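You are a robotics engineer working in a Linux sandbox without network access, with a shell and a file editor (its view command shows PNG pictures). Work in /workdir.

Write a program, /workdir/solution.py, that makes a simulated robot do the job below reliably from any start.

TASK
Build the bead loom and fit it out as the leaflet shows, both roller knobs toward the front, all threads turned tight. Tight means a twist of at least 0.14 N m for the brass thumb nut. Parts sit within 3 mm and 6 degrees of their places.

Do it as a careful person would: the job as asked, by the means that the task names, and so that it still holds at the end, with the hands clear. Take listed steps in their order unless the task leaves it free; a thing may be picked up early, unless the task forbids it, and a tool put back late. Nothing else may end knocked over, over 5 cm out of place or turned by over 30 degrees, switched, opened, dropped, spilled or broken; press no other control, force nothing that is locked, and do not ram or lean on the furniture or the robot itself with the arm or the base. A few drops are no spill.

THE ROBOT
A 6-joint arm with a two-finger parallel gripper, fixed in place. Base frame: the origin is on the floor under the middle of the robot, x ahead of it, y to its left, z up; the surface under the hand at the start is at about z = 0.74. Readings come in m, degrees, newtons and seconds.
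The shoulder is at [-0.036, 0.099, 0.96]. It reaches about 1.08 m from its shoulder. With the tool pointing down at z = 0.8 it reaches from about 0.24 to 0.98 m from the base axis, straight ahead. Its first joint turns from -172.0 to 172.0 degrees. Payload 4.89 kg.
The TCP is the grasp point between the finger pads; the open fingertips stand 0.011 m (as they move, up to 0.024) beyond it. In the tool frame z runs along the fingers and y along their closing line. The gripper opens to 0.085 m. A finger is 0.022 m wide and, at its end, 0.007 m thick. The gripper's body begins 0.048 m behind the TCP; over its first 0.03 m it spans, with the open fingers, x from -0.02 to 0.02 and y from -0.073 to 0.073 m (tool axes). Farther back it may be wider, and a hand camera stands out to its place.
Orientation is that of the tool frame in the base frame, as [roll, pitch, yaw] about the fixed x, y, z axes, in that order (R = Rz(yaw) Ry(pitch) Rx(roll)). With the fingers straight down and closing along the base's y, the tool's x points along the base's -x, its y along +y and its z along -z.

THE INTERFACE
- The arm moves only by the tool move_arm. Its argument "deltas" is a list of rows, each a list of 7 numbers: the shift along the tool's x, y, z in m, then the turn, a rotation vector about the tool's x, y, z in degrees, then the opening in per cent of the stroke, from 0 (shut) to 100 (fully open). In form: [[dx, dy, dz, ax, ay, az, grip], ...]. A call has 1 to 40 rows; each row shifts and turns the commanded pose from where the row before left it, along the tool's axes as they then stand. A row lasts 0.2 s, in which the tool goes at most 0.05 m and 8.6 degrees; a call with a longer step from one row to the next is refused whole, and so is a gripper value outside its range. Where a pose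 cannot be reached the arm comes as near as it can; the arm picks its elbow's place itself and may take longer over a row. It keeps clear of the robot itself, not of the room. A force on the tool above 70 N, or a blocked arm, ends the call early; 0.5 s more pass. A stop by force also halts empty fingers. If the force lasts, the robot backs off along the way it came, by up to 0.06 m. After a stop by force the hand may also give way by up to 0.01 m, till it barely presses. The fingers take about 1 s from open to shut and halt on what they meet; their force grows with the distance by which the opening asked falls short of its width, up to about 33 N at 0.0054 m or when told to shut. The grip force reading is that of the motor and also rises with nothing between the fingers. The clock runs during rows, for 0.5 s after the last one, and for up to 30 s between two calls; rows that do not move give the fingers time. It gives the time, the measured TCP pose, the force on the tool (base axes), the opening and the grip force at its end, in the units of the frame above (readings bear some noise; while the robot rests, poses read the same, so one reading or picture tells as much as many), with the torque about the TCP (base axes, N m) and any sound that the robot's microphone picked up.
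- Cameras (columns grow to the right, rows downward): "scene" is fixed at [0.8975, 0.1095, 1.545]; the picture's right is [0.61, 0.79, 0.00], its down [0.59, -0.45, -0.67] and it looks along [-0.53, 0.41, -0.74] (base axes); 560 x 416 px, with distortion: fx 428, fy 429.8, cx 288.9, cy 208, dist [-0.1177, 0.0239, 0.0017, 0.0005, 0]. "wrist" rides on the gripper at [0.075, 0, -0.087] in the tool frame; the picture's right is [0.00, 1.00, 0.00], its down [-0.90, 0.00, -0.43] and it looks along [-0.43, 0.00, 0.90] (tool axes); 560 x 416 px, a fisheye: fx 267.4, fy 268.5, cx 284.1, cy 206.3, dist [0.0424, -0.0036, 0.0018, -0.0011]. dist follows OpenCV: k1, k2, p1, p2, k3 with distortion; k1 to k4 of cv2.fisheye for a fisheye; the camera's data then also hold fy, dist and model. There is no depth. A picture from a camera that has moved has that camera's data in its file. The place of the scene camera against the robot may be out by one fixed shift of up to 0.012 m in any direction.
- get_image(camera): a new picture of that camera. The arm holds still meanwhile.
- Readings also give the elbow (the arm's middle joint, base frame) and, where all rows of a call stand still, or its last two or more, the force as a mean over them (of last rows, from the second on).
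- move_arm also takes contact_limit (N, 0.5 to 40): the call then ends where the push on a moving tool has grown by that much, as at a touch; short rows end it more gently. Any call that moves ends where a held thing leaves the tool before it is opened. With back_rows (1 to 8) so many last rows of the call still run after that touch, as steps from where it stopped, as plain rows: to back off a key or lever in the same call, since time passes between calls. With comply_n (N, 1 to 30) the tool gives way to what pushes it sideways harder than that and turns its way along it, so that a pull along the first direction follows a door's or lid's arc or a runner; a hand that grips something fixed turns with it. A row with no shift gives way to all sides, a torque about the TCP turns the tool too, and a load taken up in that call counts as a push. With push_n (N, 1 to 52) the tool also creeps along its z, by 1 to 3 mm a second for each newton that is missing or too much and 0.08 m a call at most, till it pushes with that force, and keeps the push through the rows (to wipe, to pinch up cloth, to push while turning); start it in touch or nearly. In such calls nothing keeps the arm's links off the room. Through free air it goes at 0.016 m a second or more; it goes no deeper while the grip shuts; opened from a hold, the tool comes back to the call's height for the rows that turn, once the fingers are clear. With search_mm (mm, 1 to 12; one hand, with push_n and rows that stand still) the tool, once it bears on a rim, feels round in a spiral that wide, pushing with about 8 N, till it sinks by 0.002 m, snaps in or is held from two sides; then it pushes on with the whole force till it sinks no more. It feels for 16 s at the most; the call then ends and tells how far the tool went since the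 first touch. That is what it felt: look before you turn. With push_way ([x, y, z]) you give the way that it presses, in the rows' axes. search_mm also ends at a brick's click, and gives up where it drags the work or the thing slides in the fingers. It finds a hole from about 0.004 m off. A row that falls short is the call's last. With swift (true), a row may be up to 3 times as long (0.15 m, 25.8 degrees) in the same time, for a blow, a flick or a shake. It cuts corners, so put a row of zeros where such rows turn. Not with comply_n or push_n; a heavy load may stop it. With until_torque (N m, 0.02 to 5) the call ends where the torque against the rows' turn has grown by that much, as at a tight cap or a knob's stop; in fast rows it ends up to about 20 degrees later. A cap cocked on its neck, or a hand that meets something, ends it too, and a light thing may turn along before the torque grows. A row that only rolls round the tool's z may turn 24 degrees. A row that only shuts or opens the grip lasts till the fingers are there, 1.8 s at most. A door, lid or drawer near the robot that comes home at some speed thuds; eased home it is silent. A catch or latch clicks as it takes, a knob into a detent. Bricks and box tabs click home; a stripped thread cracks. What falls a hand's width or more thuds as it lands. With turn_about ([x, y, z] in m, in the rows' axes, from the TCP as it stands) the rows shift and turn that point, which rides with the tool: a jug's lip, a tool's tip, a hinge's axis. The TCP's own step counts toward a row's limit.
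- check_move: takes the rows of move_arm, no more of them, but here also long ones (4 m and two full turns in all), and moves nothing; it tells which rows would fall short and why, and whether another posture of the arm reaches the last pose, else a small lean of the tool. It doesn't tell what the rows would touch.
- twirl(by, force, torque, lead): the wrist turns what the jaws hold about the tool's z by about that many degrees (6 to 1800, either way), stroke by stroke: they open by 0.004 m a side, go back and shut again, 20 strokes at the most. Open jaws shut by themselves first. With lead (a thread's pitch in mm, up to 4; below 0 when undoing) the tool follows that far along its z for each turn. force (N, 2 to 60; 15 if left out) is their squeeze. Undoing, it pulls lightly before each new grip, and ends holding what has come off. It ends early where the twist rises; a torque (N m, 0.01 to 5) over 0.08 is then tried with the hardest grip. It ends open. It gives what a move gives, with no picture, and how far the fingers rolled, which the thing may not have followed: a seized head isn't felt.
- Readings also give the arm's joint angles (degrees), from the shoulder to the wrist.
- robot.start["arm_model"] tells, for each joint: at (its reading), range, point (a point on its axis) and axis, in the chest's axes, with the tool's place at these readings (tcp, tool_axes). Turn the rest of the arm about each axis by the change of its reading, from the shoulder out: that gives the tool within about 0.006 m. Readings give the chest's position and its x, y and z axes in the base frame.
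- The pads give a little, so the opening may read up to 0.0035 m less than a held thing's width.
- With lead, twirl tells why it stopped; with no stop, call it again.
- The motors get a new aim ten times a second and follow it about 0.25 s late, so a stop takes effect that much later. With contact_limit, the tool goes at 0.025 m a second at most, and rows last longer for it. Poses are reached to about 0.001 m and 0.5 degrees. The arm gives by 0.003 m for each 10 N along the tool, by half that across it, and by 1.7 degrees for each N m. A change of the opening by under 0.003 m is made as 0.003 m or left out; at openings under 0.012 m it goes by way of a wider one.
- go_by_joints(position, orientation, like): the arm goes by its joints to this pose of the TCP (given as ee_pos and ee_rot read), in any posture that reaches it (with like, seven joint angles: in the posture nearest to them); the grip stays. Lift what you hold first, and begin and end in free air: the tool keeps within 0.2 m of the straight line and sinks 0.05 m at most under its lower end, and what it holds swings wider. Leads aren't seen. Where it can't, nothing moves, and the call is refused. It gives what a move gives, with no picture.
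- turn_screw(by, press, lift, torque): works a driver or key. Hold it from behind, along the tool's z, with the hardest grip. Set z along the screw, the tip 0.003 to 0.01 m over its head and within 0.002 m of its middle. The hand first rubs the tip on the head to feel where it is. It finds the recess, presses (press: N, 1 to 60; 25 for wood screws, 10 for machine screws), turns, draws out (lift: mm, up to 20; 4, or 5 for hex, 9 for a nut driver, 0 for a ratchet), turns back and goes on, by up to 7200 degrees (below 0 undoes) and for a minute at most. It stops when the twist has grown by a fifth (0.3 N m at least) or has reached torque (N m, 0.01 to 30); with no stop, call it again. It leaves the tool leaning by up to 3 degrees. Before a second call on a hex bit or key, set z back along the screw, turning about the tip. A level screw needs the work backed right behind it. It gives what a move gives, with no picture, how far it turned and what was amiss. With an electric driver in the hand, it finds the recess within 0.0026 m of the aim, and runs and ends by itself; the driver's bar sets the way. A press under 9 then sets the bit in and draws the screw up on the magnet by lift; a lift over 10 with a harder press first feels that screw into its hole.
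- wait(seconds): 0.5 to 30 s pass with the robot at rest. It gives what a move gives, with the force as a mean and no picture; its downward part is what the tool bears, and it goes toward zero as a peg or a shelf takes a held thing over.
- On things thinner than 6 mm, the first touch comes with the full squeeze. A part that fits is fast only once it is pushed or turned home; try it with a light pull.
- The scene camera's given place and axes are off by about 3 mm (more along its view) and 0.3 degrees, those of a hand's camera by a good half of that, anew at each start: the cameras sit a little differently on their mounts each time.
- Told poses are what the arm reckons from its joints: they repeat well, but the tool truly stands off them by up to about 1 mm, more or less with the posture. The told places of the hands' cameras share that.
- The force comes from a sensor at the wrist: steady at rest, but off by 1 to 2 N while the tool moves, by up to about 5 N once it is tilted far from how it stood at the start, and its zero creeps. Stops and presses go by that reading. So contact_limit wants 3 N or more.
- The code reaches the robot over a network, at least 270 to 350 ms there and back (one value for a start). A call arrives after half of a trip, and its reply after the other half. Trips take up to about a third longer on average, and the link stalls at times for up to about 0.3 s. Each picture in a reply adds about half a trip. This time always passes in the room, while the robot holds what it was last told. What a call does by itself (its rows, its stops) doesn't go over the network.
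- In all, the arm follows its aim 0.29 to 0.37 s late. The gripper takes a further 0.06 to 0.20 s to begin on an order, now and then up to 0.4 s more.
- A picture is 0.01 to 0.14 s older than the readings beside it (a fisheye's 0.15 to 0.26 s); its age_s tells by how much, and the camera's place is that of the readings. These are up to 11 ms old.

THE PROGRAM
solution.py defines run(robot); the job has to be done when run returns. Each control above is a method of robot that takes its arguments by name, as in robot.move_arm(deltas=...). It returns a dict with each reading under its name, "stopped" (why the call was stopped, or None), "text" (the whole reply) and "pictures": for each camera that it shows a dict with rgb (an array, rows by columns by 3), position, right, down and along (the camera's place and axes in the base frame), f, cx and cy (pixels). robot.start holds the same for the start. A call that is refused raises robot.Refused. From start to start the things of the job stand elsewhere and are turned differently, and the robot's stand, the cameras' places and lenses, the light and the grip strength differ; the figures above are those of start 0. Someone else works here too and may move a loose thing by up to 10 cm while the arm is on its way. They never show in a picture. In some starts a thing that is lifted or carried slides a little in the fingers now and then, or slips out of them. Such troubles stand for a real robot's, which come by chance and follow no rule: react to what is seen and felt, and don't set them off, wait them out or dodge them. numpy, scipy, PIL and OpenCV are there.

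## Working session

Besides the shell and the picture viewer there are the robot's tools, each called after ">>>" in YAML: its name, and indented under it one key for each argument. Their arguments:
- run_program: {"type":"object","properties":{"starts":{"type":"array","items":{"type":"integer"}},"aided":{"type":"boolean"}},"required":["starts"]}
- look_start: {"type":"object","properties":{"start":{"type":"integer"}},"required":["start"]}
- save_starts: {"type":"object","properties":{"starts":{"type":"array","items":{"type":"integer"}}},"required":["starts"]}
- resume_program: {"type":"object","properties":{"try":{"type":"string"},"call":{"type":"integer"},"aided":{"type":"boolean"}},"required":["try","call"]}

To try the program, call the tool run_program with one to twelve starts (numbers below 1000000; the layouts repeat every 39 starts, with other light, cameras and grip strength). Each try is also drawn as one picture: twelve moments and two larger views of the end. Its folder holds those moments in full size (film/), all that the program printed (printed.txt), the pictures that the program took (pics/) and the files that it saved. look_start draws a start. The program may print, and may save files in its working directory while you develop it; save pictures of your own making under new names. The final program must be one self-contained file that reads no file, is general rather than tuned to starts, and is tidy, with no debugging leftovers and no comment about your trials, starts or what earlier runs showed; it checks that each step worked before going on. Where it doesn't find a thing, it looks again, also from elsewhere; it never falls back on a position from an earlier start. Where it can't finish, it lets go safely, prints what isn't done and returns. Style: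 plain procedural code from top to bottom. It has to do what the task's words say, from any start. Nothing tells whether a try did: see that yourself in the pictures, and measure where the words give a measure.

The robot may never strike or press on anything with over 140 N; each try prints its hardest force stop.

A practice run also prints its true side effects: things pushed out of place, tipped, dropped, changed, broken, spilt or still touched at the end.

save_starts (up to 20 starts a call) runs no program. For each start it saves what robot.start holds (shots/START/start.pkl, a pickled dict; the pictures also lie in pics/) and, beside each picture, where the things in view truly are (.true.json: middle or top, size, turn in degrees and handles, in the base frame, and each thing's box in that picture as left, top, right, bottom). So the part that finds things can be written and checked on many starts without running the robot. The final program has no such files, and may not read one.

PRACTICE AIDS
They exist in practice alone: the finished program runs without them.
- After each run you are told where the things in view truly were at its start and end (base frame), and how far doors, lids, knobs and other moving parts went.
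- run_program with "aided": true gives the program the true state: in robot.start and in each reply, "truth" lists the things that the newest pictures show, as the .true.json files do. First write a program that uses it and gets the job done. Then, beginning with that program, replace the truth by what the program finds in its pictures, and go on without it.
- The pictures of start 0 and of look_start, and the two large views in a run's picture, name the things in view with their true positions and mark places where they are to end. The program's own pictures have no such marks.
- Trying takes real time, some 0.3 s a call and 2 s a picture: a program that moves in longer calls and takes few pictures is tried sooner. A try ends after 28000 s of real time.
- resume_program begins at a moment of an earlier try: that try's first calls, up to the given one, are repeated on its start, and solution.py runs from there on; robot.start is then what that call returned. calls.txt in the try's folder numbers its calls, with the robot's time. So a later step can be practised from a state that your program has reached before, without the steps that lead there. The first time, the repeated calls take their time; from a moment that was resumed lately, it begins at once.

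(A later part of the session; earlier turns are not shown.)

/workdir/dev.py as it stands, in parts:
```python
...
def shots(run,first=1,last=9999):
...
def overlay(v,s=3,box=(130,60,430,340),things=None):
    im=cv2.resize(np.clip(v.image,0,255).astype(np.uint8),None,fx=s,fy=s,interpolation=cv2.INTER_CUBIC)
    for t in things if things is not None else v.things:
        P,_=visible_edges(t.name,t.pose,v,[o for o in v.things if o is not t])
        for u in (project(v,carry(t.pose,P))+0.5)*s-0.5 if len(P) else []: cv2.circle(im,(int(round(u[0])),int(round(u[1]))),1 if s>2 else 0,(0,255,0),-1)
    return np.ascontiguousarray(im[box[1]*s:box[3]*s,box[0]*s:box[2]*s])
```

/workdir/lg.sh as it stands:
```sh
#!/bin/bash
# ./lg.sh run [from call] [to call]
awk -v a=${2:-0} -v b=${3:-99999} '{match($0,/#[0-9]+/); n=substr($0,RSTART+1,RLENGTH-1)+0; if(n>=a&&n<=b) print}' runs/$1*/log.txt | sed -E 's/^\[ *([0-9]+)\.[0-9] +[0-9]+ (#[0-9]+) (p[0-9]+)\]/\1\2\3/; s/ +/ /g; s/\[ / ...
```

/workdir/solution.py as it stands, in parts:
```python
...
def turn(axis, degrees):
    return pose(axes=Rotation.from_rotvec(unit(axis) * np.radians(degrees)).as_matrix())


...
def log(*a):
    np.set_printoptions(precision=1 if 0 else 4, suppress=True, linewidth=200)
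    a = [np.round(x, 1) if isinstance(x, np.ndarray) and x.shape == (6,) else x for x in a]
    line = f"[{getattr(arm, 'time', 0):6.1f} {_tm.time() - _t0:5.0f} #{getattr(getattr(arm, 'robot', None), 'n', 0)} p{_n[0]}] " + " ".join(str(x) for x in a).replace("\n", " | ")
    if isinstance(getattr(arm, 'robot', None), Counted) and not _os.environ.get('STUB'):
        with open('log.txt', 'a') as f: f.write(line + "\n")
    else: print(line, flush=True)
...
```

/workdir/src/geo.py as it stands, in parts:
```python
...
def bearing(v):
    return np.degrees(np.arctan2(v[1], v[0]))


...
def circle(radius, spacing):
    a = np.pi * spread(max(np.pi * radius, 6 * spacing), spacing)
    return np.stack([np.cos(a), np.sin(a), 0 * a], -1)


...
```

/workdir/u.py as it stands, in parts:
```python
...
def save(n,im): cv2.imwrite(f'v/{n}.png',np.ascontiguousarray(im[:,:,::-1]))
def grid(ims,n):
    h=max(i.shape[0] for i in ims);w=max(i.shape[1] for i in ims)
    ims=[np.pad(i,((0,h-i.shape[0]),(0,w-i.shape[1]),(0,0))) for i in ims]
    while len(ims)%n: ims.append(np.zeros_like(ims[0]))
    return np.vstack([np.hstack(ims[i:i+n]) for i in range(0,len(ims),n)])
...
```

```bash
cd /workdir && ./lg.sh 020_start42 78 440 | grep -v "off aim\|twins\|CHECKP" | awk '/lowered/{n++; if(n>3) {printf "%s ", $5; last=1; next}} !/lowered/{n=0; if(last) print ""; last=0} {print}' | cut -c1-150
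```

```text
213#78p34 pick tin .6 [.1 -.5 . .2 -.2 -. ]
219#80p34 gap .0452 .0455 [.2 .6 . -1.4 -2. 7. ]
228#83p35 hold tin [.52 .15 .17 .1 .16 .17 .22 .52 .52 .25 .13 .21 .34 .32] [-.5 .1 -.3 -1.2 .6 . ]
228#83p35 loom .71 [.1 -. -. .4 -.9 .9]
234#85p35 lowered [-.6 -. .4 3.9 4.2 5.7] [-.2, .3, 1.0]
237#88p36 loom .74 [-.2 . -.1 .2 -.6 .4]
237#88p36 seated tin .37 [-.4 .1 .9 5. -7.4 -. ]
237#88p36 PLAN True needle case [.6844 .6446 .7781] 4.35 .0145 [-. . 29.5734] lean 2 0 [.3113 .5528 .7769]
242#90p37 pick needle case .57 [.2 .1 -. 1.4 . 12.6]
248#92p37 gap .0144 .0145 [-.7 -.3 1.1 -1.4 -2.3 -.3]
258#95p38 hold needle case [.46 .47 .38 .38 .25 .33 .54 .54 .54 .42 .44 .54 .43 .41] [.4 .1 .3 -1.5 .5 -. ]
258#95p38 loom .69 [.3 -.1 -.1 -.2 .2 -2. ]
262#97p38 lowered [-.1 -1.1 12.8 -2.5 -.1 3.9] [-.2, .7, 2.1]
265#98p38 lowered [-.7 .3 11.7 -2.5 -.1 3.9] [-.8, .3, 1.4]
267#99p38 lowered [-.3 -.2 11.9 -2.5 -.1 .4] [-.9, .9, 1.0]
12.8 12.6 10. 12.6 12.9 11. 13. 10.7 12.3 12.1 
291#111p39 hold needle case [.52 .51 .34 .35 .33 .33 .53 .54 .46 .46 .42 .54 .46 .46] [.2 -. .1 -.7 1.5 -. ]
291#111p39 loom .68 [.1 . -. -.2 .4 .3]
296#113p39 lowered [.9 .9 12.7 2.2 -5.5 -1.6] [-.4, .2, 1.1]
298#114p39 lowered [-1. -. 10.7 -3. 1.5 -1.6] [.0, .7, 1.5]
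300#115p39 lowered [.1 -.4 11.4 -1.3 3.2 3.6] [-2.0, .4, 2.0]
12.7 11.5 11.8 12.6 11.9 10.7 12.2 11.9 12.3 11.8 
324#127p40 hold needle case [.56 .55 .36 .33 .34 .34 .56 .56 .46 .46 .43 .56 .45 .47] [.1 -. -. -.4 1.1 -. ]
324#127p40 loom .68 [-.3 -.1 -.1 -.4 .4 .5]
329#129p40 lowered [.4 .5 11.6 2.2 5.3 -5.6] [-1.1, .5, 1.1]
331#130p40 lowered [-.4 .2 10.9 2.2 5.3 3.1] [-.6, .3, .6]
333#131p40 lowered [.7 -.3 11.8 2.2 -6.9 -.4] [-1.3, 1.1, 1.0]
11.1 10.6 -.3 
346#137p41 loom .67 [-. -. .1 -.2 .3 -.5]
346#137p41 seated needle case .46 [.3 .1 .4 .5 8.9 . ]
346#137p41 PLAN True blue spool [.646 .6659 .7668] 4.24 .026 [-. . 17.1088] lean 4 0 [.3574 .5526 .7778]
356#140p42 pick blue spool .66 [-.5 -.1 -.1 .6 -.6 8.4]
361#142p42 gap .026 .026 [-. . -.3 5. -.6 6.9]
371#145p43 hold blue spool [.39 .36 .26 .11 .1 .22 .46 .48 .49 .22 .1 .47 .48 .45] [.3 .1 .3 1.3 1.4 -. ]
371#145p43 loom .59 [.3 .2 . -.3 .5 .8]
376#147p43 lowered [-.5 -.3 23.4 4.8 1.7 -.7] [-.7, .4, .9]
378#148p43 lowered [1. -.6 24.6 -.4 -5.3 -.6] [.5, .6, .4]
380#149p43 lowered [-.7 -.4 22.5 1.3 5.2 2.8] [-1.1, .1, .3]
23.5 24.5 22.3 24.4 24.7 23. 24.6 22. 23.8 24.4 
405#161p44 hold blue spool [.44 .41 .26 .1 .14 .26 .51 .51 .51 .27 .24 .27 .49 .46] [.2 . . 1. 2.2 -. ]
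405#161p44 loom .59 [.1 -.1 -.1 -.3 .3 .4]
409#163p44 lowered [-.3 .2 23.1 6.1 .9 .7] [-1.4, -.5, 1.1]
411#164p44 lowered [-.1 -.2 23.3 -2.7 2.7 .7] [-1.4, -.1, .8]
414#165p44 lowered [-.2 -.1 22.8 -2.7 2.7 -2.7] [-1.6, .8, .1]
23.4 23.4 23.1 23.6 23.3 22.8 24. 22.2 24.1 24. 
437#177p45 hold blue spool [.48 .35 .23 .13 .18 .24 .5 .51 .52 .27 .25 .29 .49 .45] [.2 -. -. .6 2.5 -. ]
437#177p45 loom .6 [-.1 .1 . -.2 .3 -.2]
441#179p45 lowered [-. .1 23.1 1.7 3.4 -6. ] [-1.0, .0, .9]
444#180p45 lowered [-.3 .1 22.7 1.7 3.4 2.7] [-1.0, .7, .8]
446#181p45 lowered [.4 .3 23.4 -5.3 -3.6 -.8] [-1.5, .2, .5]
21.9 23.8 23. 23.8 22.3 22.3 23.4 22.4 22.9 24.4 
470#192p45 SETBACK the blue spool did not go into its seat
481#196p46 hold blue spool [.44 .28 .24 .11 .27 .26 .55 .55 .55 .11 .2 .55 .51 .53] [-. -. . -.4 -1.3 -. ]
485#197p46 down [-.2 .1 .5 -4.2 1.1 -. ]
513#211p50 review loom .71 [.1 .1 . -. . .2]
513#211p50 seat blue spool [.1 .1 .11] [-4.2 5. 18.8 62.8 94.3 -1162.1]
532#220p54 PLAN True blue spool [.3578 .4408 .7577] 4.24 .026 [-. -. 17.1088] lean 0 0 [.3579 .5529 .7779]
538#222p55 pick blue spool .56 [-.2 . -. .6 -.9 . ]
544#224p55 gap .026 .026 [-.2 -.6 1. -2.1 -. -1.8]
554#227p56 hold blue spool [.42 .37 .2 .14 .25 .21 .43 .43 .43 .35 .18 .43 .43 .41] [-.1 .2 -. -2.6 -1.3 -. ]
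554#227p56 loom .67 [.4 .2 -.1 . -.1 -.4]
559#229p56 lowered [-.1 -.2 22.5 -7.4 -3. -.6] [-1.5, .6, .3]
561#230p56 lowered [-.3 -.2 22.1 -2.2 2. -.6] [-1.2, .5, .4]
563#231p56 lowered [.4 -.1 22.5 -2.3 2. -4.1] [-1.3, .6, .5]
22. 22.6 21.9 23.5 22.4 21.5 23.5 22.6 22.4 23.3 
586#243p57 hold blue spool [.43 .38 .18 .11 .24 .1 .42 .43 .45 .17 .19 .44 .42 .41] [-. .1 . -1.2 -2.1 -. ]
586#243p57 loom .66 [-.3 -.3 -.1 -. .2 1.6]
591#245p57 lowered [-.2 .4 22.2 -1. .9 -2.2] [-1.7, .0, .4]
593#246p57 lowered [.4 -. 22.1 -1. .9 -2.2] [-1.4, .3, -.6]
596#247p57 lowered [.2 .2 21.8 5.6 6.8 3.1] [-1.4, -.3, .8]
21.5 22.7 .1 
609#253p58 loom .67 [.1 -.2 -.1 .1 -.2 -1. ]
609#253p58 seated blue spool .5 [-.5 .2 .6 -17.7 19.2 . ]
609#253p58 PLAN True red spool [.6472 .5947 .7669] 4.24 .026 [-. . 17.1088] lean 2 0 [.404 .5525 .7775]
621#256p59 pick red spool .68 [-.2 -. -. -.1 -.9 1.3]
627#258p59 gap .0256 .026 [-.1 -.6 .3 5.8 1.8 1.4]
637#261p60 hold red spool [.46 .46 .29 .1 .07 .32 .49 .5 .49 .18 .24 .49 .47 .44] [.5 .1 .3 1.4 1.1 . ]
637#261p60 loom .64 [-.2 .2 .2 .6 -.3 -.1]
642#263p60 lowered [. -.1 22.7 3. 3.2 -4.5] [-.9, -.3, .3]
644#264p60 lowered [-.1 -.1 22.7 3. 1.5 4.2] [-1.1, .1, -.1]
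646#265p60 lowered [-.1 -.4 22.5 -2.2 -2.1 .7] [-1.2, .9, -.6]
23.7 22.7 22.7 23.2 22.7 22.7 23.7 1.3 
671#276p61 loom .64 [.3 -.1 .1 .1 -.3 1.1]
671#276p61 seated red spool .53 [-.2 .4 .9 3.1 17.8 . ]
671#276p61 PLAN True cheek [. .6511 .7793] 5.52 .018 [-. -. 30.9934] lean 0 0 [.4661 .5547 .7863]
681#279p62 pick cheek .64 [-.5 .2 . -.2 -.4 -.4]
686#281p62 gap .0179 .018 [.2 -. 1. 1.5 .4 1.8]
696#284p63 hold cheek [.63 .64 .43 .38 .46 .43 .22 .64 .64 .29 .09 .22 .66 .26] [-.1 -. .2 5.3 -.9 -.3]
696#284p63 loom .75 [-.4 .4 .1 -.2 .4 -1.6]
703#286p63 lowered [-.3 -.8 53.1 .1 1.3 -1.9] [-1.1, 1.5, -.7]
710#287p63 lowered [.2 -.4 3.5 .1 1.3 -1.9] [-.7, .7, .9]
712#288p63 lowered [.1 -.3 3.3 .1 1.3 -1.9] [-.6, 1.0, .1]
-.4 
719#292p64 loom .71 [.3 -.3 -. -.4 .2 -.4]
719#292p64 seated cheek .47 [.1 .1 .3 -1.1 -4.8 13.9]
719#292p64 PLAN True cheek [.137 .6721 .7794] 5.52 .018 [-. -. 30.9934] lean 0 0 [.4661 .6386 .7863]
729#295p65 pick cheek .64 [-.4 .2 . -.9 -.6 -8.3]
735#297p65 gap .0179 .018 [.2 -.3 .1 1.3 -4.1 4.5]
745#300p66 hold cheek [.61 .64 .42 .36 .45 .64 .21 .63 .64 .28 .08 .2 .65 .27] [-.1 -.1 .2 7.8 -1.5 -.2]
745#300p66 loom .54 [. .1 . .2 .1 1.4]
757#302p66 lowered [-.3 -.5 4.3 .9 -4.3 .4] [-1.1, .7, .3]
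759#303p66 lowered [-.1 -.5 4.4 -6. .9 .4] [-.9, .4, .2]
761#304p66 lowered [.2 -.5 4.3 6.2 .9 -3.1] [-1.4, .6, .7]
4.1 4.1 4. 4.3 5.8 5. 5.2 6.6 4.3 5.3 
788#316p67 hold cheek [.65 .67 .42 .38 .46 .45 .28 .67 .67 .25 .09 .22 .4 .26] [-.1 .1 .2 -1.1 -.6 -.3]
788#316p67 loom .55 [.5 .8 . .3 -.1 3.7]
793#318p67 lowered [-.2 .8 85.6 3.1 -1.9 -8.3] [-1.6, -.3, .0]
801#319p67 lowered [-.1 . 7.9 -2.2 -3.7 .5] [-2.2, 1.0, -.2]
802#320p67 lowered [.2 -.1 9.3 -.4 -.2 .5] [-2.4, .5, -.6]
3.7 3.6 4.1 -.1 
817#327p68 loom .61 [. .2 .1 .4 . 1. ]
817#327p68 seated cheek .47 [.6 .2 .9 1.6 .5 .8]
817#327p68 PLAN True cheek [.1747 .5621 .7794] 5.52 .018 [-. -. 30.9934] lean 0 0 [.2507 .5553 .7867]
823#329p69 pick cheek .68 [-. -.3 . 1. -.3 .3]
828#331p69 gap .0179 .018 [-.2 1.1 .3 2.5 2.6 -1.5]
835#334p70 hold cheek [.68 .68 .45 .4 .58 .46 .11 .71 .71 .25 .19 .25 .41 .2 ] [-.4 -. .1 -. -2.7 .3]
835#334p70 loom .7 [.1 -.7 -.1 -.1 . -1.7]
846#336p70 lowered [-.4 .1 3.3 4.8 1.2 .4] [-1.5, -.6, -.1]
849#337p70 lowered [-.2 .3 -.5 -5.7 1.2 -1.3] [-.4, 1.0, 1.1]
853#340p71 loom .72 [.1 .1 -.1 -.1 .2 2. ]
853#340p71 seated cheek .47 [.2 .1 .4 4.5 3.1 -.6]
853#340p71 PLAN True cheek [.1079 .6102 .7795] 5.52 .018 [-. -. 30.9934] lean 0 0 [.2506 .6387 .7865]
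855#342p72 pick cheek .67 [.1 . -. .4 .9 . ]
861#344p72 gap .0179 .018 [.5 .4 .1 3.5 -.5 -2.6]
865#347p73 hold cheek [.62 .61 .42 .36 .57 .42 .09 .66 .66 .27 .21 .26 .39 .19] [-.5 .2 . -6.6 -3.6 1.3]
865#347p73 loom .62 [-.1 .4 -. . .2 .6]
870#349p73 lowered [.4 .1 84.8 . -4.3 -3.1] [-.7, .8, -.9]
879#350p73 lowered [.2 .2 3.8 7. 1. -3.1] [-.8, .1, .7]
882#351p73 lowered [. .4 . -5.2 .9 5.6] [-.4, .2, 1.0]
885#354p74 loom .61 [.3 . .1 -.4 .4 -2.1]
885#354p74 seated cheek .52 [.2 -.1 .3 5.1 12.5 11.8]
885#354p74 PLAN True roller [.5917 .4925 .7599] 4.08 .024 [13.2314 . -5. ] lean 0 0 [.238 .5972 .8062]
891#356p75 pick roller .56 [-.2 -. . .7 . 10.5]
896#358p75 gap .0237 .024 [-.9 -.3 -.2 1.3 . -2.3]
905#361p76 hold roller [.47 .47 .2 .19 .25 .14 .23 .39 .48 .22 .26 .32 .49 .28] [-.3 .1 .1 .1 -.4 2.4]
905#361p76 loom .61 [-.1 .5 .4 . -1. -1.8]
905#361p76 host .42 [. .7 . . -. 2.5]
905#361p76 host .03 [-.1 -. . -. . .1]
915#363p76 lowered [-.5 -1.1 -.9 -.8 .9 -.4] [-1.4, .7, 1.8]
918#366p77 loom .66 [-.1 .3 .2 .2 -.6 1.8]
918#366p77 seated roller .56 [-. -.8 -.4 4.2 . -2.3]
918#366p77 PLAN True roller [.6484 .4926 .76 ] 4.09 .024 [13.2314 . -5. ] lean 0 0 [.4797 .5988 .8066]
926#368p78 pick roller .6 [-.1 -.4 -. .5 . 6.7]
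932#370p78 gap .0237 .024 [-.1 .6 -.3 .5 5.2 -1.8]
940#373p79 hold roller [.5 .49 .17 .16 .29 .24 .28 .51 .5 .25 .26 .31 .51 .29] [-.3 .2 .2 .3 .6 2.4]
940#373p79 loom .57 [.3 .4 .1 .2 .6 4.9]
940#373p79 host .38 [-.1 .9 . -. . 4.1]
940#373p79 host .01 [.1 -. -. -. -. -. ]
950#375p79 lowered [.3 -.3 -.8 -.7 -2.4 -2.8] [-.9, .6, 1.3]
953#378p80 loom .55 [-.2 -. .1 .3 .2 .5]
953#378p80 seated roller .56 [-.1 -.2 -.9 -1.4 -. -4.8]
953#378p80 PLAN True bridge [.0004 .4371 .7538] 3.96 .02 [-16.5 . 21.4236] lean 0 0 [.2504 .5978 .8249]
967#381p81 pick bridge .59 [.1 .1 .1 -.7 1.4 .4]
972#383p81 gap .02 .02 [.8 -.9 -.7 2. -3.9 7.6]
987#387p82 hold bridge [.59 .58 .33 .31 .34 .26 .28 .59 .59 .46 .47 .58 .54 .47] [-.7 .1 .1 .5 2. -.2]
987#387p82 loom .66 [.4 -.5 -. -.1 -. -8.4]
991#389p82 lowered [.2 . 22.8 -1.1 -.5 3.5] [-.6, -1.1, .5]
993#390p82 lowered [.2 . 22.7 -1.1 -2.3 3.5] [-1.5, -.9, .7]
996#391p82 lowered [-.5 -.4 22.1 -1.1 -.5 . ] [-1.0, -.9, -.2]
21.9 23.2 22. 22.9 22.9 22.2 22.9 21.9 22.4 23.3 
1019#403p83 hold bridge [.6 .61 .3 .31 .35 .31 .24 .61 .61 .25 .59 .6 .55 .53] [-.2 . .1 .8 2.7 .5]
1019#403p83 loom .69 [-.7 . . . -. .2]
1024#405p83 lowered [-.1 -.2 21.8 -.1 .3 1.1] [-1.3, .2, .8]
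1026#406p83 lowered [-.1 -.4 21.7 -.1 .3 1.1] [-.9, .1, .6]
1028#407p83 lowered [.1 -. 22.3 -.1 .3 -2.4] [-.9, .2, .4]
21.8 22.1 22.6 21.9 22.9 22.1 22.3 22. 21.9 22.9 
1051#419p84 hold bridge [.6 .6 .32 .3 .34 .3 .23 .6 .6 .25 .59 .6 .56 .4 ] [-. -. -. 1.3 1.2 .1]
1051#419p84 loom .67 [.3 .2 -. .1 .1 .1]
1056#421p84 lowered [-.5 .6 22.6 -2.5 5. -.9] [-1.2, .3, .8]
1058#422p84 lowered [.3 -.6 21.8 1. -2. -.9] [-.9, 1.0, .9]
1061#423p84 lowered [-.3 -. 22.4 -.8 -3.8 -2.6] [-.6, .1, -.1]
21.9 23.3 22.1 21.8 22.9 22.1 22.8 21.8 22.5 23.2 
1084#434p84 SETBACK the bridge did not go into its seat
1095#438p85 hold bridge [.63 .63 .53 .26 .34 .35 .57 .63 .63 .29 .63 .63 .52 .41] [.2 -. . -.4 -1.6 -.6]
1099#439p85 down [-.4 1. .1 . 6.5 -3.3]
```

```bash
cd /workdir && cat > t32.py <<'E'
from dev import *
S=shots('020_start42',38,84)
save('a',grid([overlay(S[k],4,b) for k,b in ((56,(200,110,370,290)),(38,(200,110,370,290)))],2))
save('b',grid([overlay(S[k],3,b) for k,b in ((83,(60,40,520,330)),)],1))
for k in (38,56,83): print(S[k].tool[:3,3],bearing(S[k].tool[:3,0]),S[k].hold[:3,3])
E
python3 t32.py
```

```text
[0.3123 0.5517 0.833 ] -0.032590469642880524 [-0.0006  0.      0.0307]
[0.359  0.5528 0.8324] 29.83873916261313 [-0.0005  0.      0.0181]
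[0.2685 0.6002 0.8815] 88.41946685900714 [-0.0012 -0.0164  0.0209]
```

View /workdir/v/a.png

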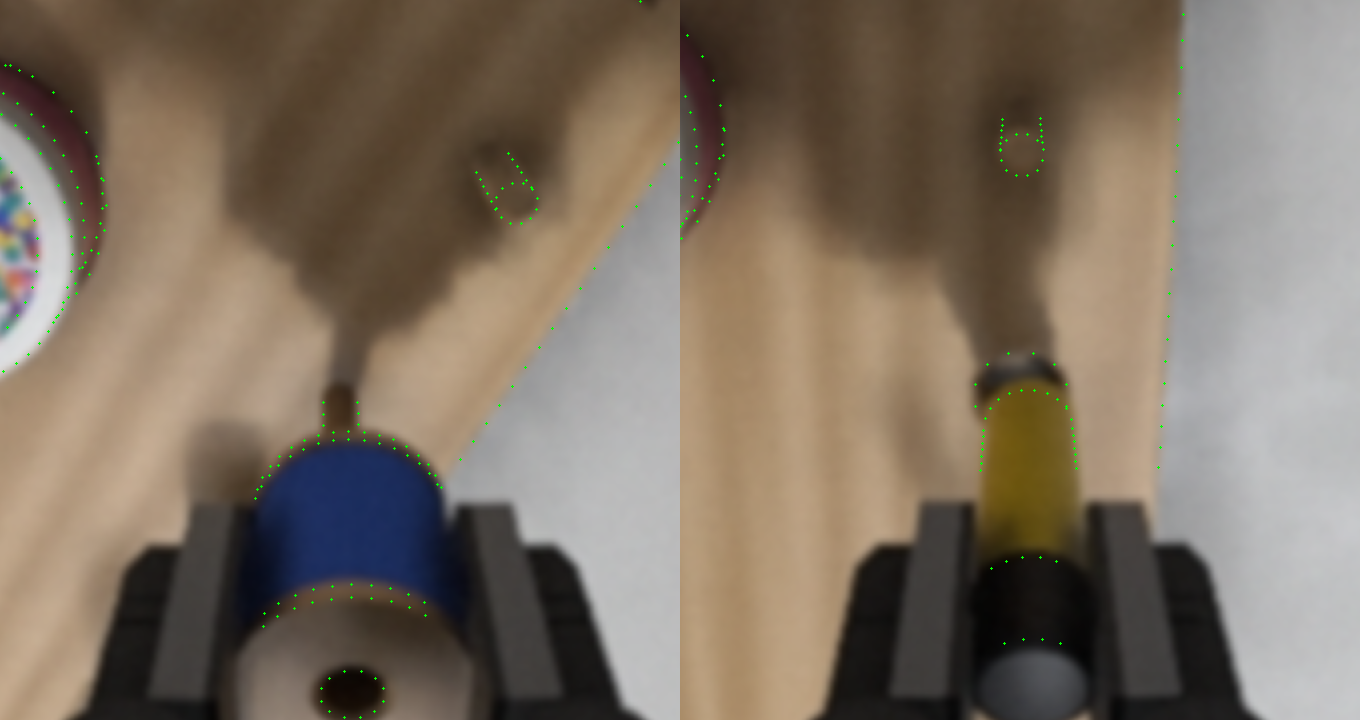

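View /workdir/v/b.png

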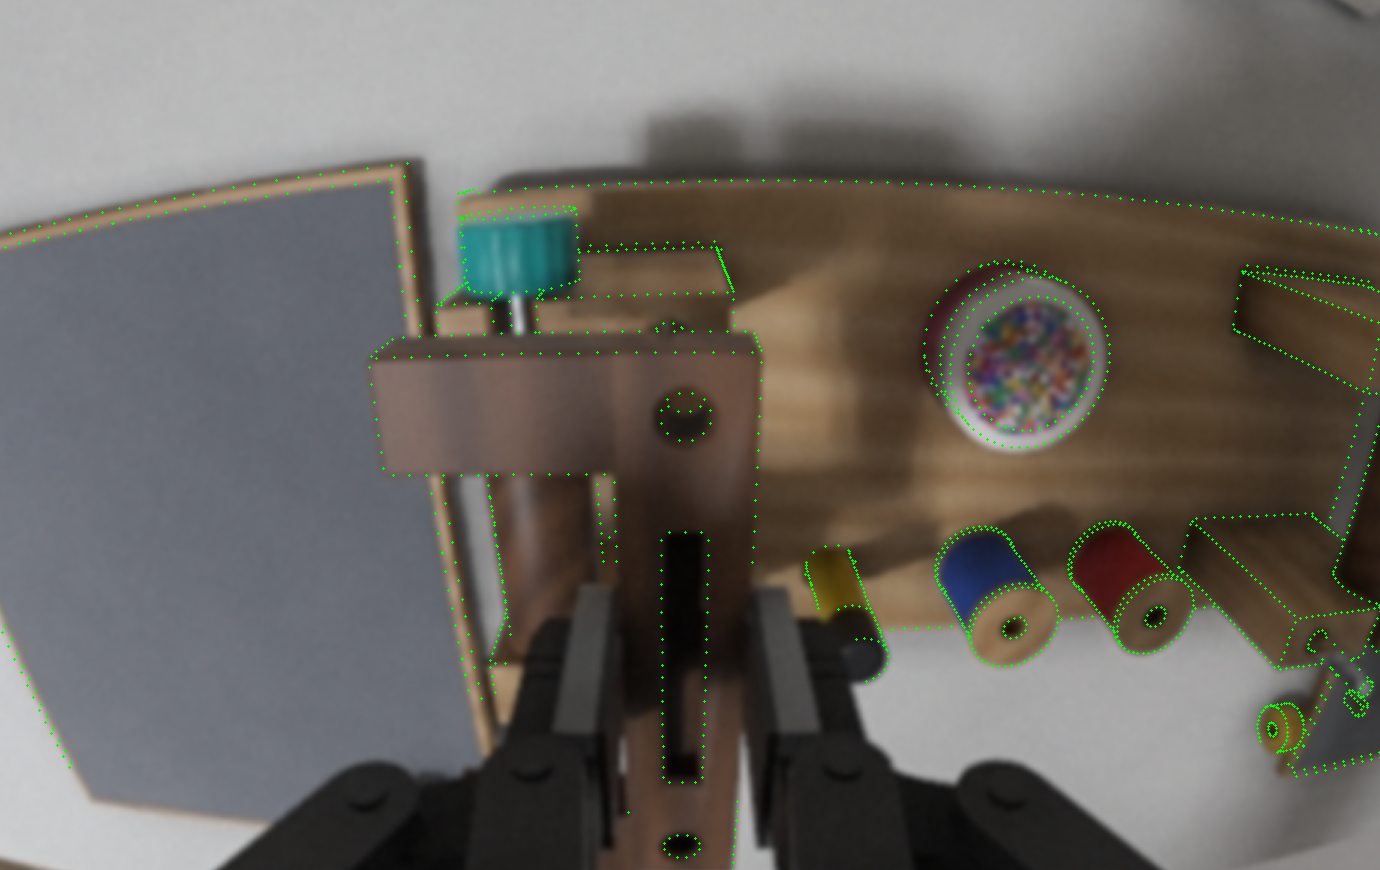

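```bash
cd /workdir && grep -l search_mm runs/*/solution.py | head; cat > t33.py <<'E'
from dev import *
import re
def probes(run):
    S=shots(run); L_=open(f'runs/{run}/log.txt').read().split('\n'); out=[]; cur=None
    for l in L_:
        m=re.match(r'\[.*#(\d+) p(\d+)\] +(\S+) (.*)',l)
        if not m: continue
        n,p,w,rest=int(m[1]),int(m[2]),m[3],m[4]
        if w=='hold': name=rest.split(' [')[0]; cur=dict(name=name,p=p,pts=[],base=np.zeros(2),tries=0,above=None,tw=0); out.append(cur)
        if w=='lowered':
            d=np.array(rest.split(']')[0].strip('[ ').split(),float)
            if cur['above'] is None: aside=np.zeros(2); tw=0; cur['pts'].append((*d[:2],d[2],d[5]/17.45)); cur['above']=d[2]; continue
            t=cur['tries']; aside=cur['base']+0.4*np.sqrt(t)*turn(Z,137.5*t)[:2,0]; tw=cur['tw']+(0,1,-1)[t%3]*min(1.5,.2*t)
            cur['pts'].append((*(aside+d[:2]),d[2],tw+d[5]/17.45))
            if d[2]<cur['above']-4: cur['base'],cur['tries'],cur['tw']=aside,0,tw
            else: cur['tries']+=1
            cur['above']=d[2]
    res=[]
    for c in out:
        if c['pts']:
            R=S[c['p']].tool[:2,:2]; P=np.array(c['pts']); P[:,:2]=P[:,:2]@R; res.append((c['name'],c['p'],P))
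    return res
if __name__=='__main__':
  for run in sys.argv[1:]:
    print(run,[l.split('] ',1)[1][:50] for l in open(f'runs/{run}/log.txt') if ' mount ' in l])
    print('  '+' | '.join(f"{n[:5]} p{p} n{len(P)} "+(f"({P[-1,0]:.1f},{P[-1,1]:.1f})" if P[-1,2]<2.5 else 'X') for n,p,P in probes(run)))
E
python3 t33.py 020_start4{0,1,2,3,5,7,8}
```

```text
runs/013_start15/solution.py
runs/013_start27/solution.py
runs/014_start15/solution.py
runs/014_start19/solution.py
runs/014_start27/solution.py
runs/014_start7/solution.py
020_start40 ['mount [ 0.5  2.2  4.4 -1.7  1.7  0.2] [0.3386 0.45']
  tin p30 n1 (0.2,0.5) | needl p33 n2 (-0.6,0.1) | blue  p36 n3 (-0.3,0.1) | red s p54 n3 (0.1,-0.2) | cheek p57 n2 (-0.3,0.1) | cheek p60 n3 (-0.3,0.4) | cheek p63 n1 (-0.4,0.1) | cheek p66 n11 (-0.3,-0.0) | rolle p69 n1 (-0.5,-0.3) | rolle p72 n1 (-0.3,0.6) | bridg p75 n1 (-0.6,-0.3) | bridg p82 n1 (-0.4,0.1) | nut p85 n1 (-0.1,-0.6) | nut p89 n1 (-0.2,-0.6) | nut p92 n1 (-0.4,0.7) | nut p133 n11 (-0.7,0.7) | comb p144 n4 (-0.2,-0.2) | comb p175 n3 (0.5,0.4)
020_start41 ['mount [ 1.2  1.6 -2.4  2.5  0.7 -1.2] [0.4153 0.42']
  tin p32 n1 (-0.2,-0.3) | needl p35 n1 (-0.3,0.3) | blue  p38 n1 (0.7,-0.1) | red s p41 n1 (-0.4,-0.2) | cheek p44 n1 (0.5,-0.8) | cheek p47 n13 X | cheek p48 n9 (-0.9,0.6) | cheek p51 n12 (-0.4,-0.2) | cheek p62 n3 (0.2,0.1) | rolle p65 n1 (-0.4,0.5) | rolle p68 n1 (0.9,0.5) | bridg p85 n1 (-0.9,-0.4) | bridg p94 n4 (-0.7,-0.6) | nut p97 n13 X | nut p98 n13 X | nut p99 n13 X | nut p110 n12 (-1.2,-1.0)
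020_start42 ['mount [-1.5 -2.7  1.3 -1.8  0.1 -0.5] [0.3575 0.59']
  tin p35 n1 (0.2,-0.6) | needl p38 n13 X | needl p39 n13 X | needl p40 n6 (-0.5,-0.0) | blue  p43 n13 X | blue  p44 n13 X | blue  p45 n13 X | blue  p56 n13 X | blue  p57 n6 (-0.5,-0.3) | red s p60 n11 (-0.5,-0.5) | cheek p63 n4 (-0.4,-0.1) | cheek p66 n13 X | cheek p67 n7 (-0.1,-0.5) | cheek p70 n2 (-0.2,-0.3) | cheek p73 n3 (0.0,-0.4) | rolle p76 n1 (-1.1,-0.5) | rolle p79 n1 (-0.3,0.3) | bridg p82 n13 X | bridg p83 n13 X | bridg p84 n13 X | bridg p95 n13 X | bridg p96 n13 X | bridg p97 n13 X | bridg p112 n13 X | bridg p113 n13 X | bridg p114 n13 X | bridg p125 n13 X | bridg p126 n13 X | bridg p127 n13 X | bridg p138 n13 X | bridg p139 n13 X | bridg p140 n13 X | bridg p151 n13 X | bridg p152 n13 X | bridg p153 n9 X
020_start43 ['mount [ 2.  -1.9  1.4 -0.4  0.9 -0. ] [0.426  0.45']
  tin p29 n1 (0.4,-0.2) | needl p32 n1 (0.4,-0.0) | blue  p44 n1 (-0.6,0.0) | red s p47 n1 (0.2,-0.2) | cheek p50 n2 (0.2,0.2) | cheek p53 n3 (0.3,-0.1) | cheek p64 n2 (-0.1,-0.5) | cheek p75 n1 (1.2,-0.6) | rolle p78 n1 (-0.1,0.0) | rolle p81 n1 (-0.3,-0.1) | bridg p84 n1 (-0.8,-0.0) | bridg p87 n13 (0.5,0.2) | nut p90 n1 (0.8,-0.0)
020_start45 ['mount [ 0.9 -0.3  1.9 -0.9  0.8 -0.6] [0.4033 0.46']
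  tin p32 n1 (0.3,-0.0) | needl p35 n2 (-0.3,0.1) | blue  p57 n3 (0.2,-0.2) | red s p60 n2 (-0.2,-0.3) | cheek p63 n3 (-0.3,0.7) | cheek p66 n1 (0.2,0.1) | cheek p69 n2 (0.2,0.5) | cheek p72 n1 (-0.4,0.2) | rolle p75 n1 (-0.3,-0.2) | rolle p78 n1 (0.9,-0.3) | bridg p81 n2 (-0.5,-0.4) | bridg p84 n14 (-1.3,-0.0) | nut p87 n6 (-0.4,-0.7)
020_start47 ['mount [-1.6  0.2  2.4 -0.8  1.5  1.8] [0.4255 0.46']
  tin p37 n2 (0.7,-0.3) | needl p40 n1 (-0.4,0.0) | blue  p43 n1 (-0.4,-0.1) | red s p52 n1 (0.1,0.1) | cheek p55 n1 (0.2,0.3) | cheek p58 n1 (-0.3,-0.7) | cheek p61 n2 (0.0,0.1)
020_start48 ['mount [ 0.2 -1.4  0.8 -3.  -2.  -0.6] [0.3249 0.61']
  tin p36 n2 (-0.2,0.1) | needl p39 n5 (0.0,0.3) | blue  p42 n4 (0.4,-0.2) | red s p45 n13 X | red s p46 n1 (0.0,0.1) | cheek p58 n1 (-0.6,-0.7) | cheek p61 n1 (0.0,-0.5) | cheek p64 n8 (-0.3,0.4) | cheek p67 n3 (0.3,-0.3) | rolle p70 n1 (0.5,-0.2) | rolle p73 n1 (-0.3,0.1) | bridg p76 n5 (-0.5,-0.7) | bridg p79 n1 (-1.1,0.1) | nut p82 n1 (0.1,-0.0) | nut p86 n1 (-0.1,-0.2) | nut p89 n1 (-0.2,0.1) | nut p109 n1 (-0.9,-0.5) | comb p116 n2 (0.2,0.0) | comb p127 n1 (-0.6,-0.5)
```

```bash
cd /workdir && grep -n -B12 -A12 "search_mm" runs/014_start19/solution.py | head -60; for r in runs/013_* runs/014_*; do echo $r; cat $r/log.txt $r/printed.txt 2>/dev/null | grep -i -B1 -A2 "search\|felt" | cut -c1-260 | head -16; done
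```

```text
1629-    while True:
1630-        above = arm.pose[2, 3] - T[2, 3]
1631-        stages = [(entry + 0.003, QUICK), (entry - 0.003, GENTLE), (0.009, QUICK), (-0.004, CREEP)]
1632-        stages = [(h, pace) for k, (h, pace) in enumerate(stages) if h < min([above] + [g for g, _ in stages[:k]])]
1633-        reply = move(*(raised(T, h) for h, _ in stages), pace=[pace for _, pace in stages], contact_limit=4)
1634-        log("   lowered", difference(T, arm.pose) * 1e3, reply["contact_force"])  # dev
1635-        above = arm.pose[2, 3] - T[2, 3]
1636-        if above < 0.003:
1637-            return
1638-        if above > searched - 0.002:
1639-            raise Setback(f"the {arm.held.name} did not go into its seat")
1640-        searched = above
1641:        reply = stand(3, push_n=9, search_mm=2.5)
1642-        log("   searched", difference(T, arm.pose) * 1e3, reply["contact_force"], reply["text"].split("\n")[-1])  # dev
1643-        T = pose([*arm.pose[:2, 3], T[2, 3]], T[:3, :3])
1644-        if arm.pose[2, 3] - T[2, 3] < 0.001:
1645-            return
1646-
1647-
1648-def screw_down(T, entry):
1649-    """Set the held nut on its rod and turn it tight."""
1650-    reply = move(raised(T, entry + 0.003), raised(T, 0), pace=[QUICK, CREEP], contact_limit=4)
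1651-    log("   nut lowered", difference(T, arm.pose) * 1e3, reply["contact_force"])  # dev
1652-    for _ in range(4):
1653-        reply = note(arm.robot.twirl(by=1800, torque=0.2, lead=1))
runs/013_start15
runs/013_start27
[ 232.8   783 #81 p34]    lowered [-0.7 -0.2  7.1  0.2 -0.2 -4.6] [-0.3, 0.2, 0.9]
[ 239.1   820 #82 p34]    searched [ -0.6   4.2  -5.8 -11.1 -14.1  -6.7] [0.8, -0.5, 1.7] time: 239.1 | ee_pos: [0.6922, -0.1309, 0.8071] | ee_rot: [-179.2, 0.8, -100.1] | contact_force: [0.8, -0.5, 1.7] | mean force: [-0.53, 0.14, 7.45] | torque: [0.02, -0.02
[ 242.9   836 #85 p35] seated needle case 0.5 [-0.5  1.  -2.1  0.4 10.  -0.1]
[ 242.9   836 #85 p35] CHECKPOINT 2
--
[ 264.9   924 #94 p37]    lowered [ 0.1 -0.5 25.6  6.3  0.5  3.9] [-0.3, -0.4, 0.7]
[ 269.4   953 #95 p37]    searched [ -0.3   0.9   2.7 -27.9   9.5   3.1] [0.4, -0.2, 0.8] time: 269.4 | ee_pos: [0.7012, -0.088, 0.7996] | ee_rot: [-179.3, -3.9, 95.4] | contact_force: [0.4, -0.2, 0.8] | mean force: [-0.81, -0.21, 4.63] | torque: [-0.04, -0.05
[ 270.9   963 #96 p37]    stopped: stopped in row 3: the force on the tool changed by as much as was aske [-0.1, -0.5, 0.5]
[ 270.9   963 #96 p37]    lowered [ -0.1  -0.3   2.8 -20.6   6.7   2.9] [-0.1, -0.5, 0.5]
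[ 278.6  1021 #97 p37]    searched [ -2.6  -0.4   2.1 -18.2  -0.   -4.7] [-0.7, -0.2, 0.8] time: 278.6 | ee_pos: [0.6986, -0.0884, 0.799] | ee_rot: [-179.9, -4.4, 95.0] | contact_force: [-0.7, -0.2, 0.8] | mean force: [-0.24, 0.73, 7.86] | torque: [-0.02, -0.0
[ 280.4  1033 #98 p37]    stopped: stopped in row 4: the force on the tool changed by as much as was aske [-0.9, 0.2, 0.3]
[ 280.4  1033 #98 p37]    lowered [  0.    0.    2.1 -18.2  -0.   -4.7] [-0.9, 0.2, 0.3]
[ 286.9  1075 #99 p37]    searched [ 0.  -0.8  2.2 -5.6 -4.1 -3.4] [-0.8, 0.3, 0.8] time: 286.9 | ee_pos: [0.6986, -0.0892, 0.7991] | ee_rot: [179.8, -5.1, 95.1] | contact_force: [-0.8, 0.3, 0.8] | mean force: [-1.52, 0.68, 7.91] | torque: [-0.11, -0.04, 0.02]
[ 288.6  1084 #100 p37]    stopped: stopped in row 4: the force on the tool changed by as much as was aske [-0.4, 0.4, 0.1]
[ 288.6  1084 #100 p37]    lowered [ 0.2  0.6  2.3 -5.4 -5.9 -3.6] [-0.4, 0.4, 0.1]
[ 303.7  1163 #101 p37]    searched [ -4.4   7.4   2.   -5.9  -0.6 -29.3] [-3.7, -8.7, 7.4] time: 303.7 | ee_pos: [0.6942, -0.0818, 0.7989] | ee_rot: [-180.0, -5.1, 93.6] | contact_force: [-3.7, -8.7, 7.4] | mean force: [-0.71, -1.11, 7.32] | torque: [-0.05, -
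runs/014_start15
[ 212.2   735 #78 p33]    lowered [-0.1 -0.6 56.5 -5.1  4.1 -2.6] [-0.7, 1.2, -0.7]
[ 232.2   895 #79 p33]    searched [-5.5 -3.7  0.6 -1.5 -1.1  7.8] [1.1, 1.6, 1.7] stopped in row 3: it sank and bears again, or is held from two sides; the commanded pose is now the measured one
[ 235.9   911 #82 p34] seated cheek 0.08 [ 0.3  0.  -1.1  4.1 19.3 43.9]
[ 235.9   911 #82 p34] CHECKPOINT 2
--
[ 376.8  1264 #138 p50]    lowered [-0.2  0.2 23.1  0.9 -0.6  6.9] [0.3, 0.5, 0.2]
[ 385.3  1317 #139 p50]    searched [-4.5 -0.6  0.6  2.8 -7.5  3.5] [-2.6, 4.0, 1.2] stopped in row 3: it sank and bears again, or is held from two sides; the commanded pose is now the measured one
[ 389.2  1331 #142 p51] seated bridge 0.34 [  2.    0.2  -0.4 -30.9  13.3   2.5]
[ 389.2  1331 #142 p51] CHECKPOINT 4
--
[ 625.5  2306 #220 p74]    lowered [-0.   0.2  9.7  2.3  1.3  2. ] [0.0, 0.2, 1.5]
[ 643.1  2669 #221 p74]    searched [ -1.1   1.8   8.8 -11.3  -4.7  17.8] [0.6, 0.3, 9.0] chest axes: [[1.0, 0.0, 0.0001], [0.0, 1.0, 0.0001], [-0.0001, -0.0001, 1.0]]
[ 644.5  2703 #222 p74]    stopped: stopped in row 3: the force on the tool changed by as much as was aske [0.9, 0.6, 1.4]
[ 644.5  2703 #222 p74]    lowered [-0.1 -0.3  9.  -0.8 -5.9 12.5] [0.9, 0.6, 1.4]
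runs/014_start19
[ 191.6   612 #64 p29]    lowered [-0.3  0.  55.9  2.3 -0.8 -4.5] [0.2, 0.9, -0.9]
[ 204.0   707 #65 p29]    searched [-4.8  1.2  1.1 -1.4 -4.5  9.4] [1.9, -1.3, 1.4] stopped in row 3: it sank and bears again, or is held from two sides; the commanded pose is now the measured one
[ 205.8   720 #66 p29]    stopped: stopped in row 5: the force on the tool changed by as much as was aske [0.4, 0.2, 0.5]
[ 205.8   720 #66 p29]    lowered [ 0.2 -0.2  1.   1.1 -2.   7.7] [0.4, 0.2, 0.5]
--
[ 308.9  1073 #111 p43]    lowered [ 0.2  0.1  4.7 -0.3 -0.8 -1.4] [0.8, 0.8, 0.9]
[ 316.9  1126 #112 p43]    searched [ 0.1 -2.5  0.8  0.9  7.9  2.1] [-0.5, -1.1, 2.6] stopped in row 3: it sank and bears again, or is held from two sides; the commanded pose is now the measured one
[ 320.8  1138 #115 p44] seated cheek 0.37 [ -0.3  -1.6   0.6  17.4  -2.3 -10.2]
[ 320.8  1138 #115 p44] CHECKPOINT 2
--
[ 350.9  1209 #125 p46]    lowered [ 0.1 -1.   4.4  1.8  2.9 -3.6] [0.5, 0.4, 0.4]
[ 353.7  1222 #126 p46]    searched [ -0.1  -0.8  -1.9 -14.3  11.5  -2. ] [0.1, -0.5, 2.1] stopped in row 3: it sank and bears again, or is held from two sides; the commanded pose is now the measured one
[ 357.4  1234 #129 p47] seated roller 0.55 [ -0.3   0.2  -0.9 -17.6  17.6   2.1]
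[ 357.4  1234 #129 p47] CHECKPOINT 3
runs/014_start27
[ 228.2   781 #80 p34]    lowered [ 0.1  0.2  4.6 -0.3 -1.1 -3.5] [0.0, 0.7, 0.0]
[ 246.1   915 #81 p34]    searched [ -3.3  -0.2   0.7  -7.9   5.7 -26.2] [-6.0, -4.0, 8.1] chest axes: [[1.0, 0.0, 0.0003], [0.0, 1.0, 0.0001], [-0.0003, -0.0001, 1.0]]
[ 250.3   928 #84 p35] seated cheek 0.53 [ -2.5   0.4   2.4 -13.7 -17.  -24.7]
[ 250.3   928 #84 p35] CHECKPOINT 2
--
[ 270.8   989 #93 p37]    lowered [ 0.1  0.2 22.2 -3.8 -0.4  0.2] [0.0, 0.2, -0.2]
[ 276.8  1020 #94 p37]    searched [-2.3  0.6 -2.1  4.1  3.4  0.5] [0.0, 0.3, 1.5] stopped in row 3: it sank and bears again, or is held from two sides; the commanded pose is now the measured one
[ 280.6  1035 #97 p38] seated roller 0.51 [-0.5 -0.   0.6  2.  10.1  0.4]
[ 280.6  1035 #97 p38] CHECKPOINT 3
runs/014_start7
[ 187.3   594 #69 p31]    lowered [-3.2  1.  26.8  4.7  5.   1.6] [-14.9, -1.8, 15.3]
[ 204.5   717 #70 p31]    searched [-2.  -7.7 27.  11.7 -5.5  6.8] [7.8, 4.0, 7.0] chest axes: [[1.0, 0.0, -0.0001], [0.0, 1.0, 0.0001], [0.0001, -0.0001, 1.0]]
[ 205.8   727 #71 p31]    stopped: stopped in row 2: the force on the tool changed by as much as was aske [1.0, 0.7, 1.2]
[ 205.8   727 #71 p31]    lowered [ 0.   0.  27.   8.2 -5.5  8.6] [1.0, 0.7, 1.2]
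--
[ 368.4  1189 #134 p57]    lowered [ 0.3  0.  64.3  0.6  0.6 -3.1] [-0.6, 0.8, 0.1]
[ 385.9  1312 #135 p57]    searched [-0.2  1.3 63.9 -5.2 -4.   0.4] [-1.8, -2.0, 8.8] chest axes: [[1.0, 0.0, 0.0002], [0.0, 1.0, 0.0002], [-0.0002, -0.0002, 1.0]]
[ 387.2  1318 #136 p57]    stopped: stopped in row 2: the force on the tool changed by as much as was aske [-0.5, -0.1, 0.8]
[ 387.2  1318 #136 p57]    lowered [-0.2 -0.2 63.9 -5.4 -5.7  2.2] [-0.5, -0.1, 0.8]
--
[ 568.0  1795 #205 p84]    lowered [-0.   0.2 63.6  2.6  3.8 -0.6] [-0.5, 0.3, 0.5]
[ 585.6  1950 #206 p84]    searched [  0.8   0.1  63.5   6.1   3.4 -14.6] [-2.2, -0.6, 7.3] chest axes: [[1.0, 0.0, 0.0002], [0.0, 1.0, 0.0002], [-0.0002, -0.0002, 1.0]]
[ 586.8  1960 #207 p84]    stopped: stopped in row 2: the force on the tool changed by as much as was aske [-0.3, 0.4, 0.5]
[ 586.8  1960 #207 p84]    lowered [ 0.1 -0.1 63.6  6.1  3.4 -7.6] [-0.3, 0.4, 0.5]
```

```bash
cd /workdir && cat > t34.py <<'E'
from t33 import *
def plot(groups,title):
    im=np.full((360,360,3),255,np.uint8);f=lambda x,y:(int(180+x*70),int(180+y*70))
    for r in (1,2): cv2.circle(im,(180,180),70*r,(220,220,220),1)
    z=np.concatenate([P[:,2] for P in groups]); top=np.median(z[z>2.5])
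    for P in groups:
        for x,y,h,t in P:
            c=(0,160,0) if h<2.5 else (0,0,255) if h<top-4 else (int(np.clip(128+(h-top)*100,0,255)),0,0)
            cv2.circle(im,f(x,y),5 if h<2.5 else 3,c,-1)
    cv2.putText(im,title,(2,14),0,0.5,(0,0,0),1);return im
R={r:probes('020_start%d'%r) for r in (40,41,42,43,45,48)}
g=lambda r,*ps:plot([P for n,p,P in R[r] if p in ps],f"{r} {[n for n,p,P in R[r] if p in ps][0]} {ps}")
save('a',grid([g(42,38,39,40),g(42,43,44,45),g(42,56,57),g(42,60),g(42,66,67),g(42,82,83,84),g(42,95,96,97),g(41,97,98,99),g(41,110),g(48,45,46),g(40,133),g(45,84)],4))
E
python3 t34.py
```

```text
(no output)
```

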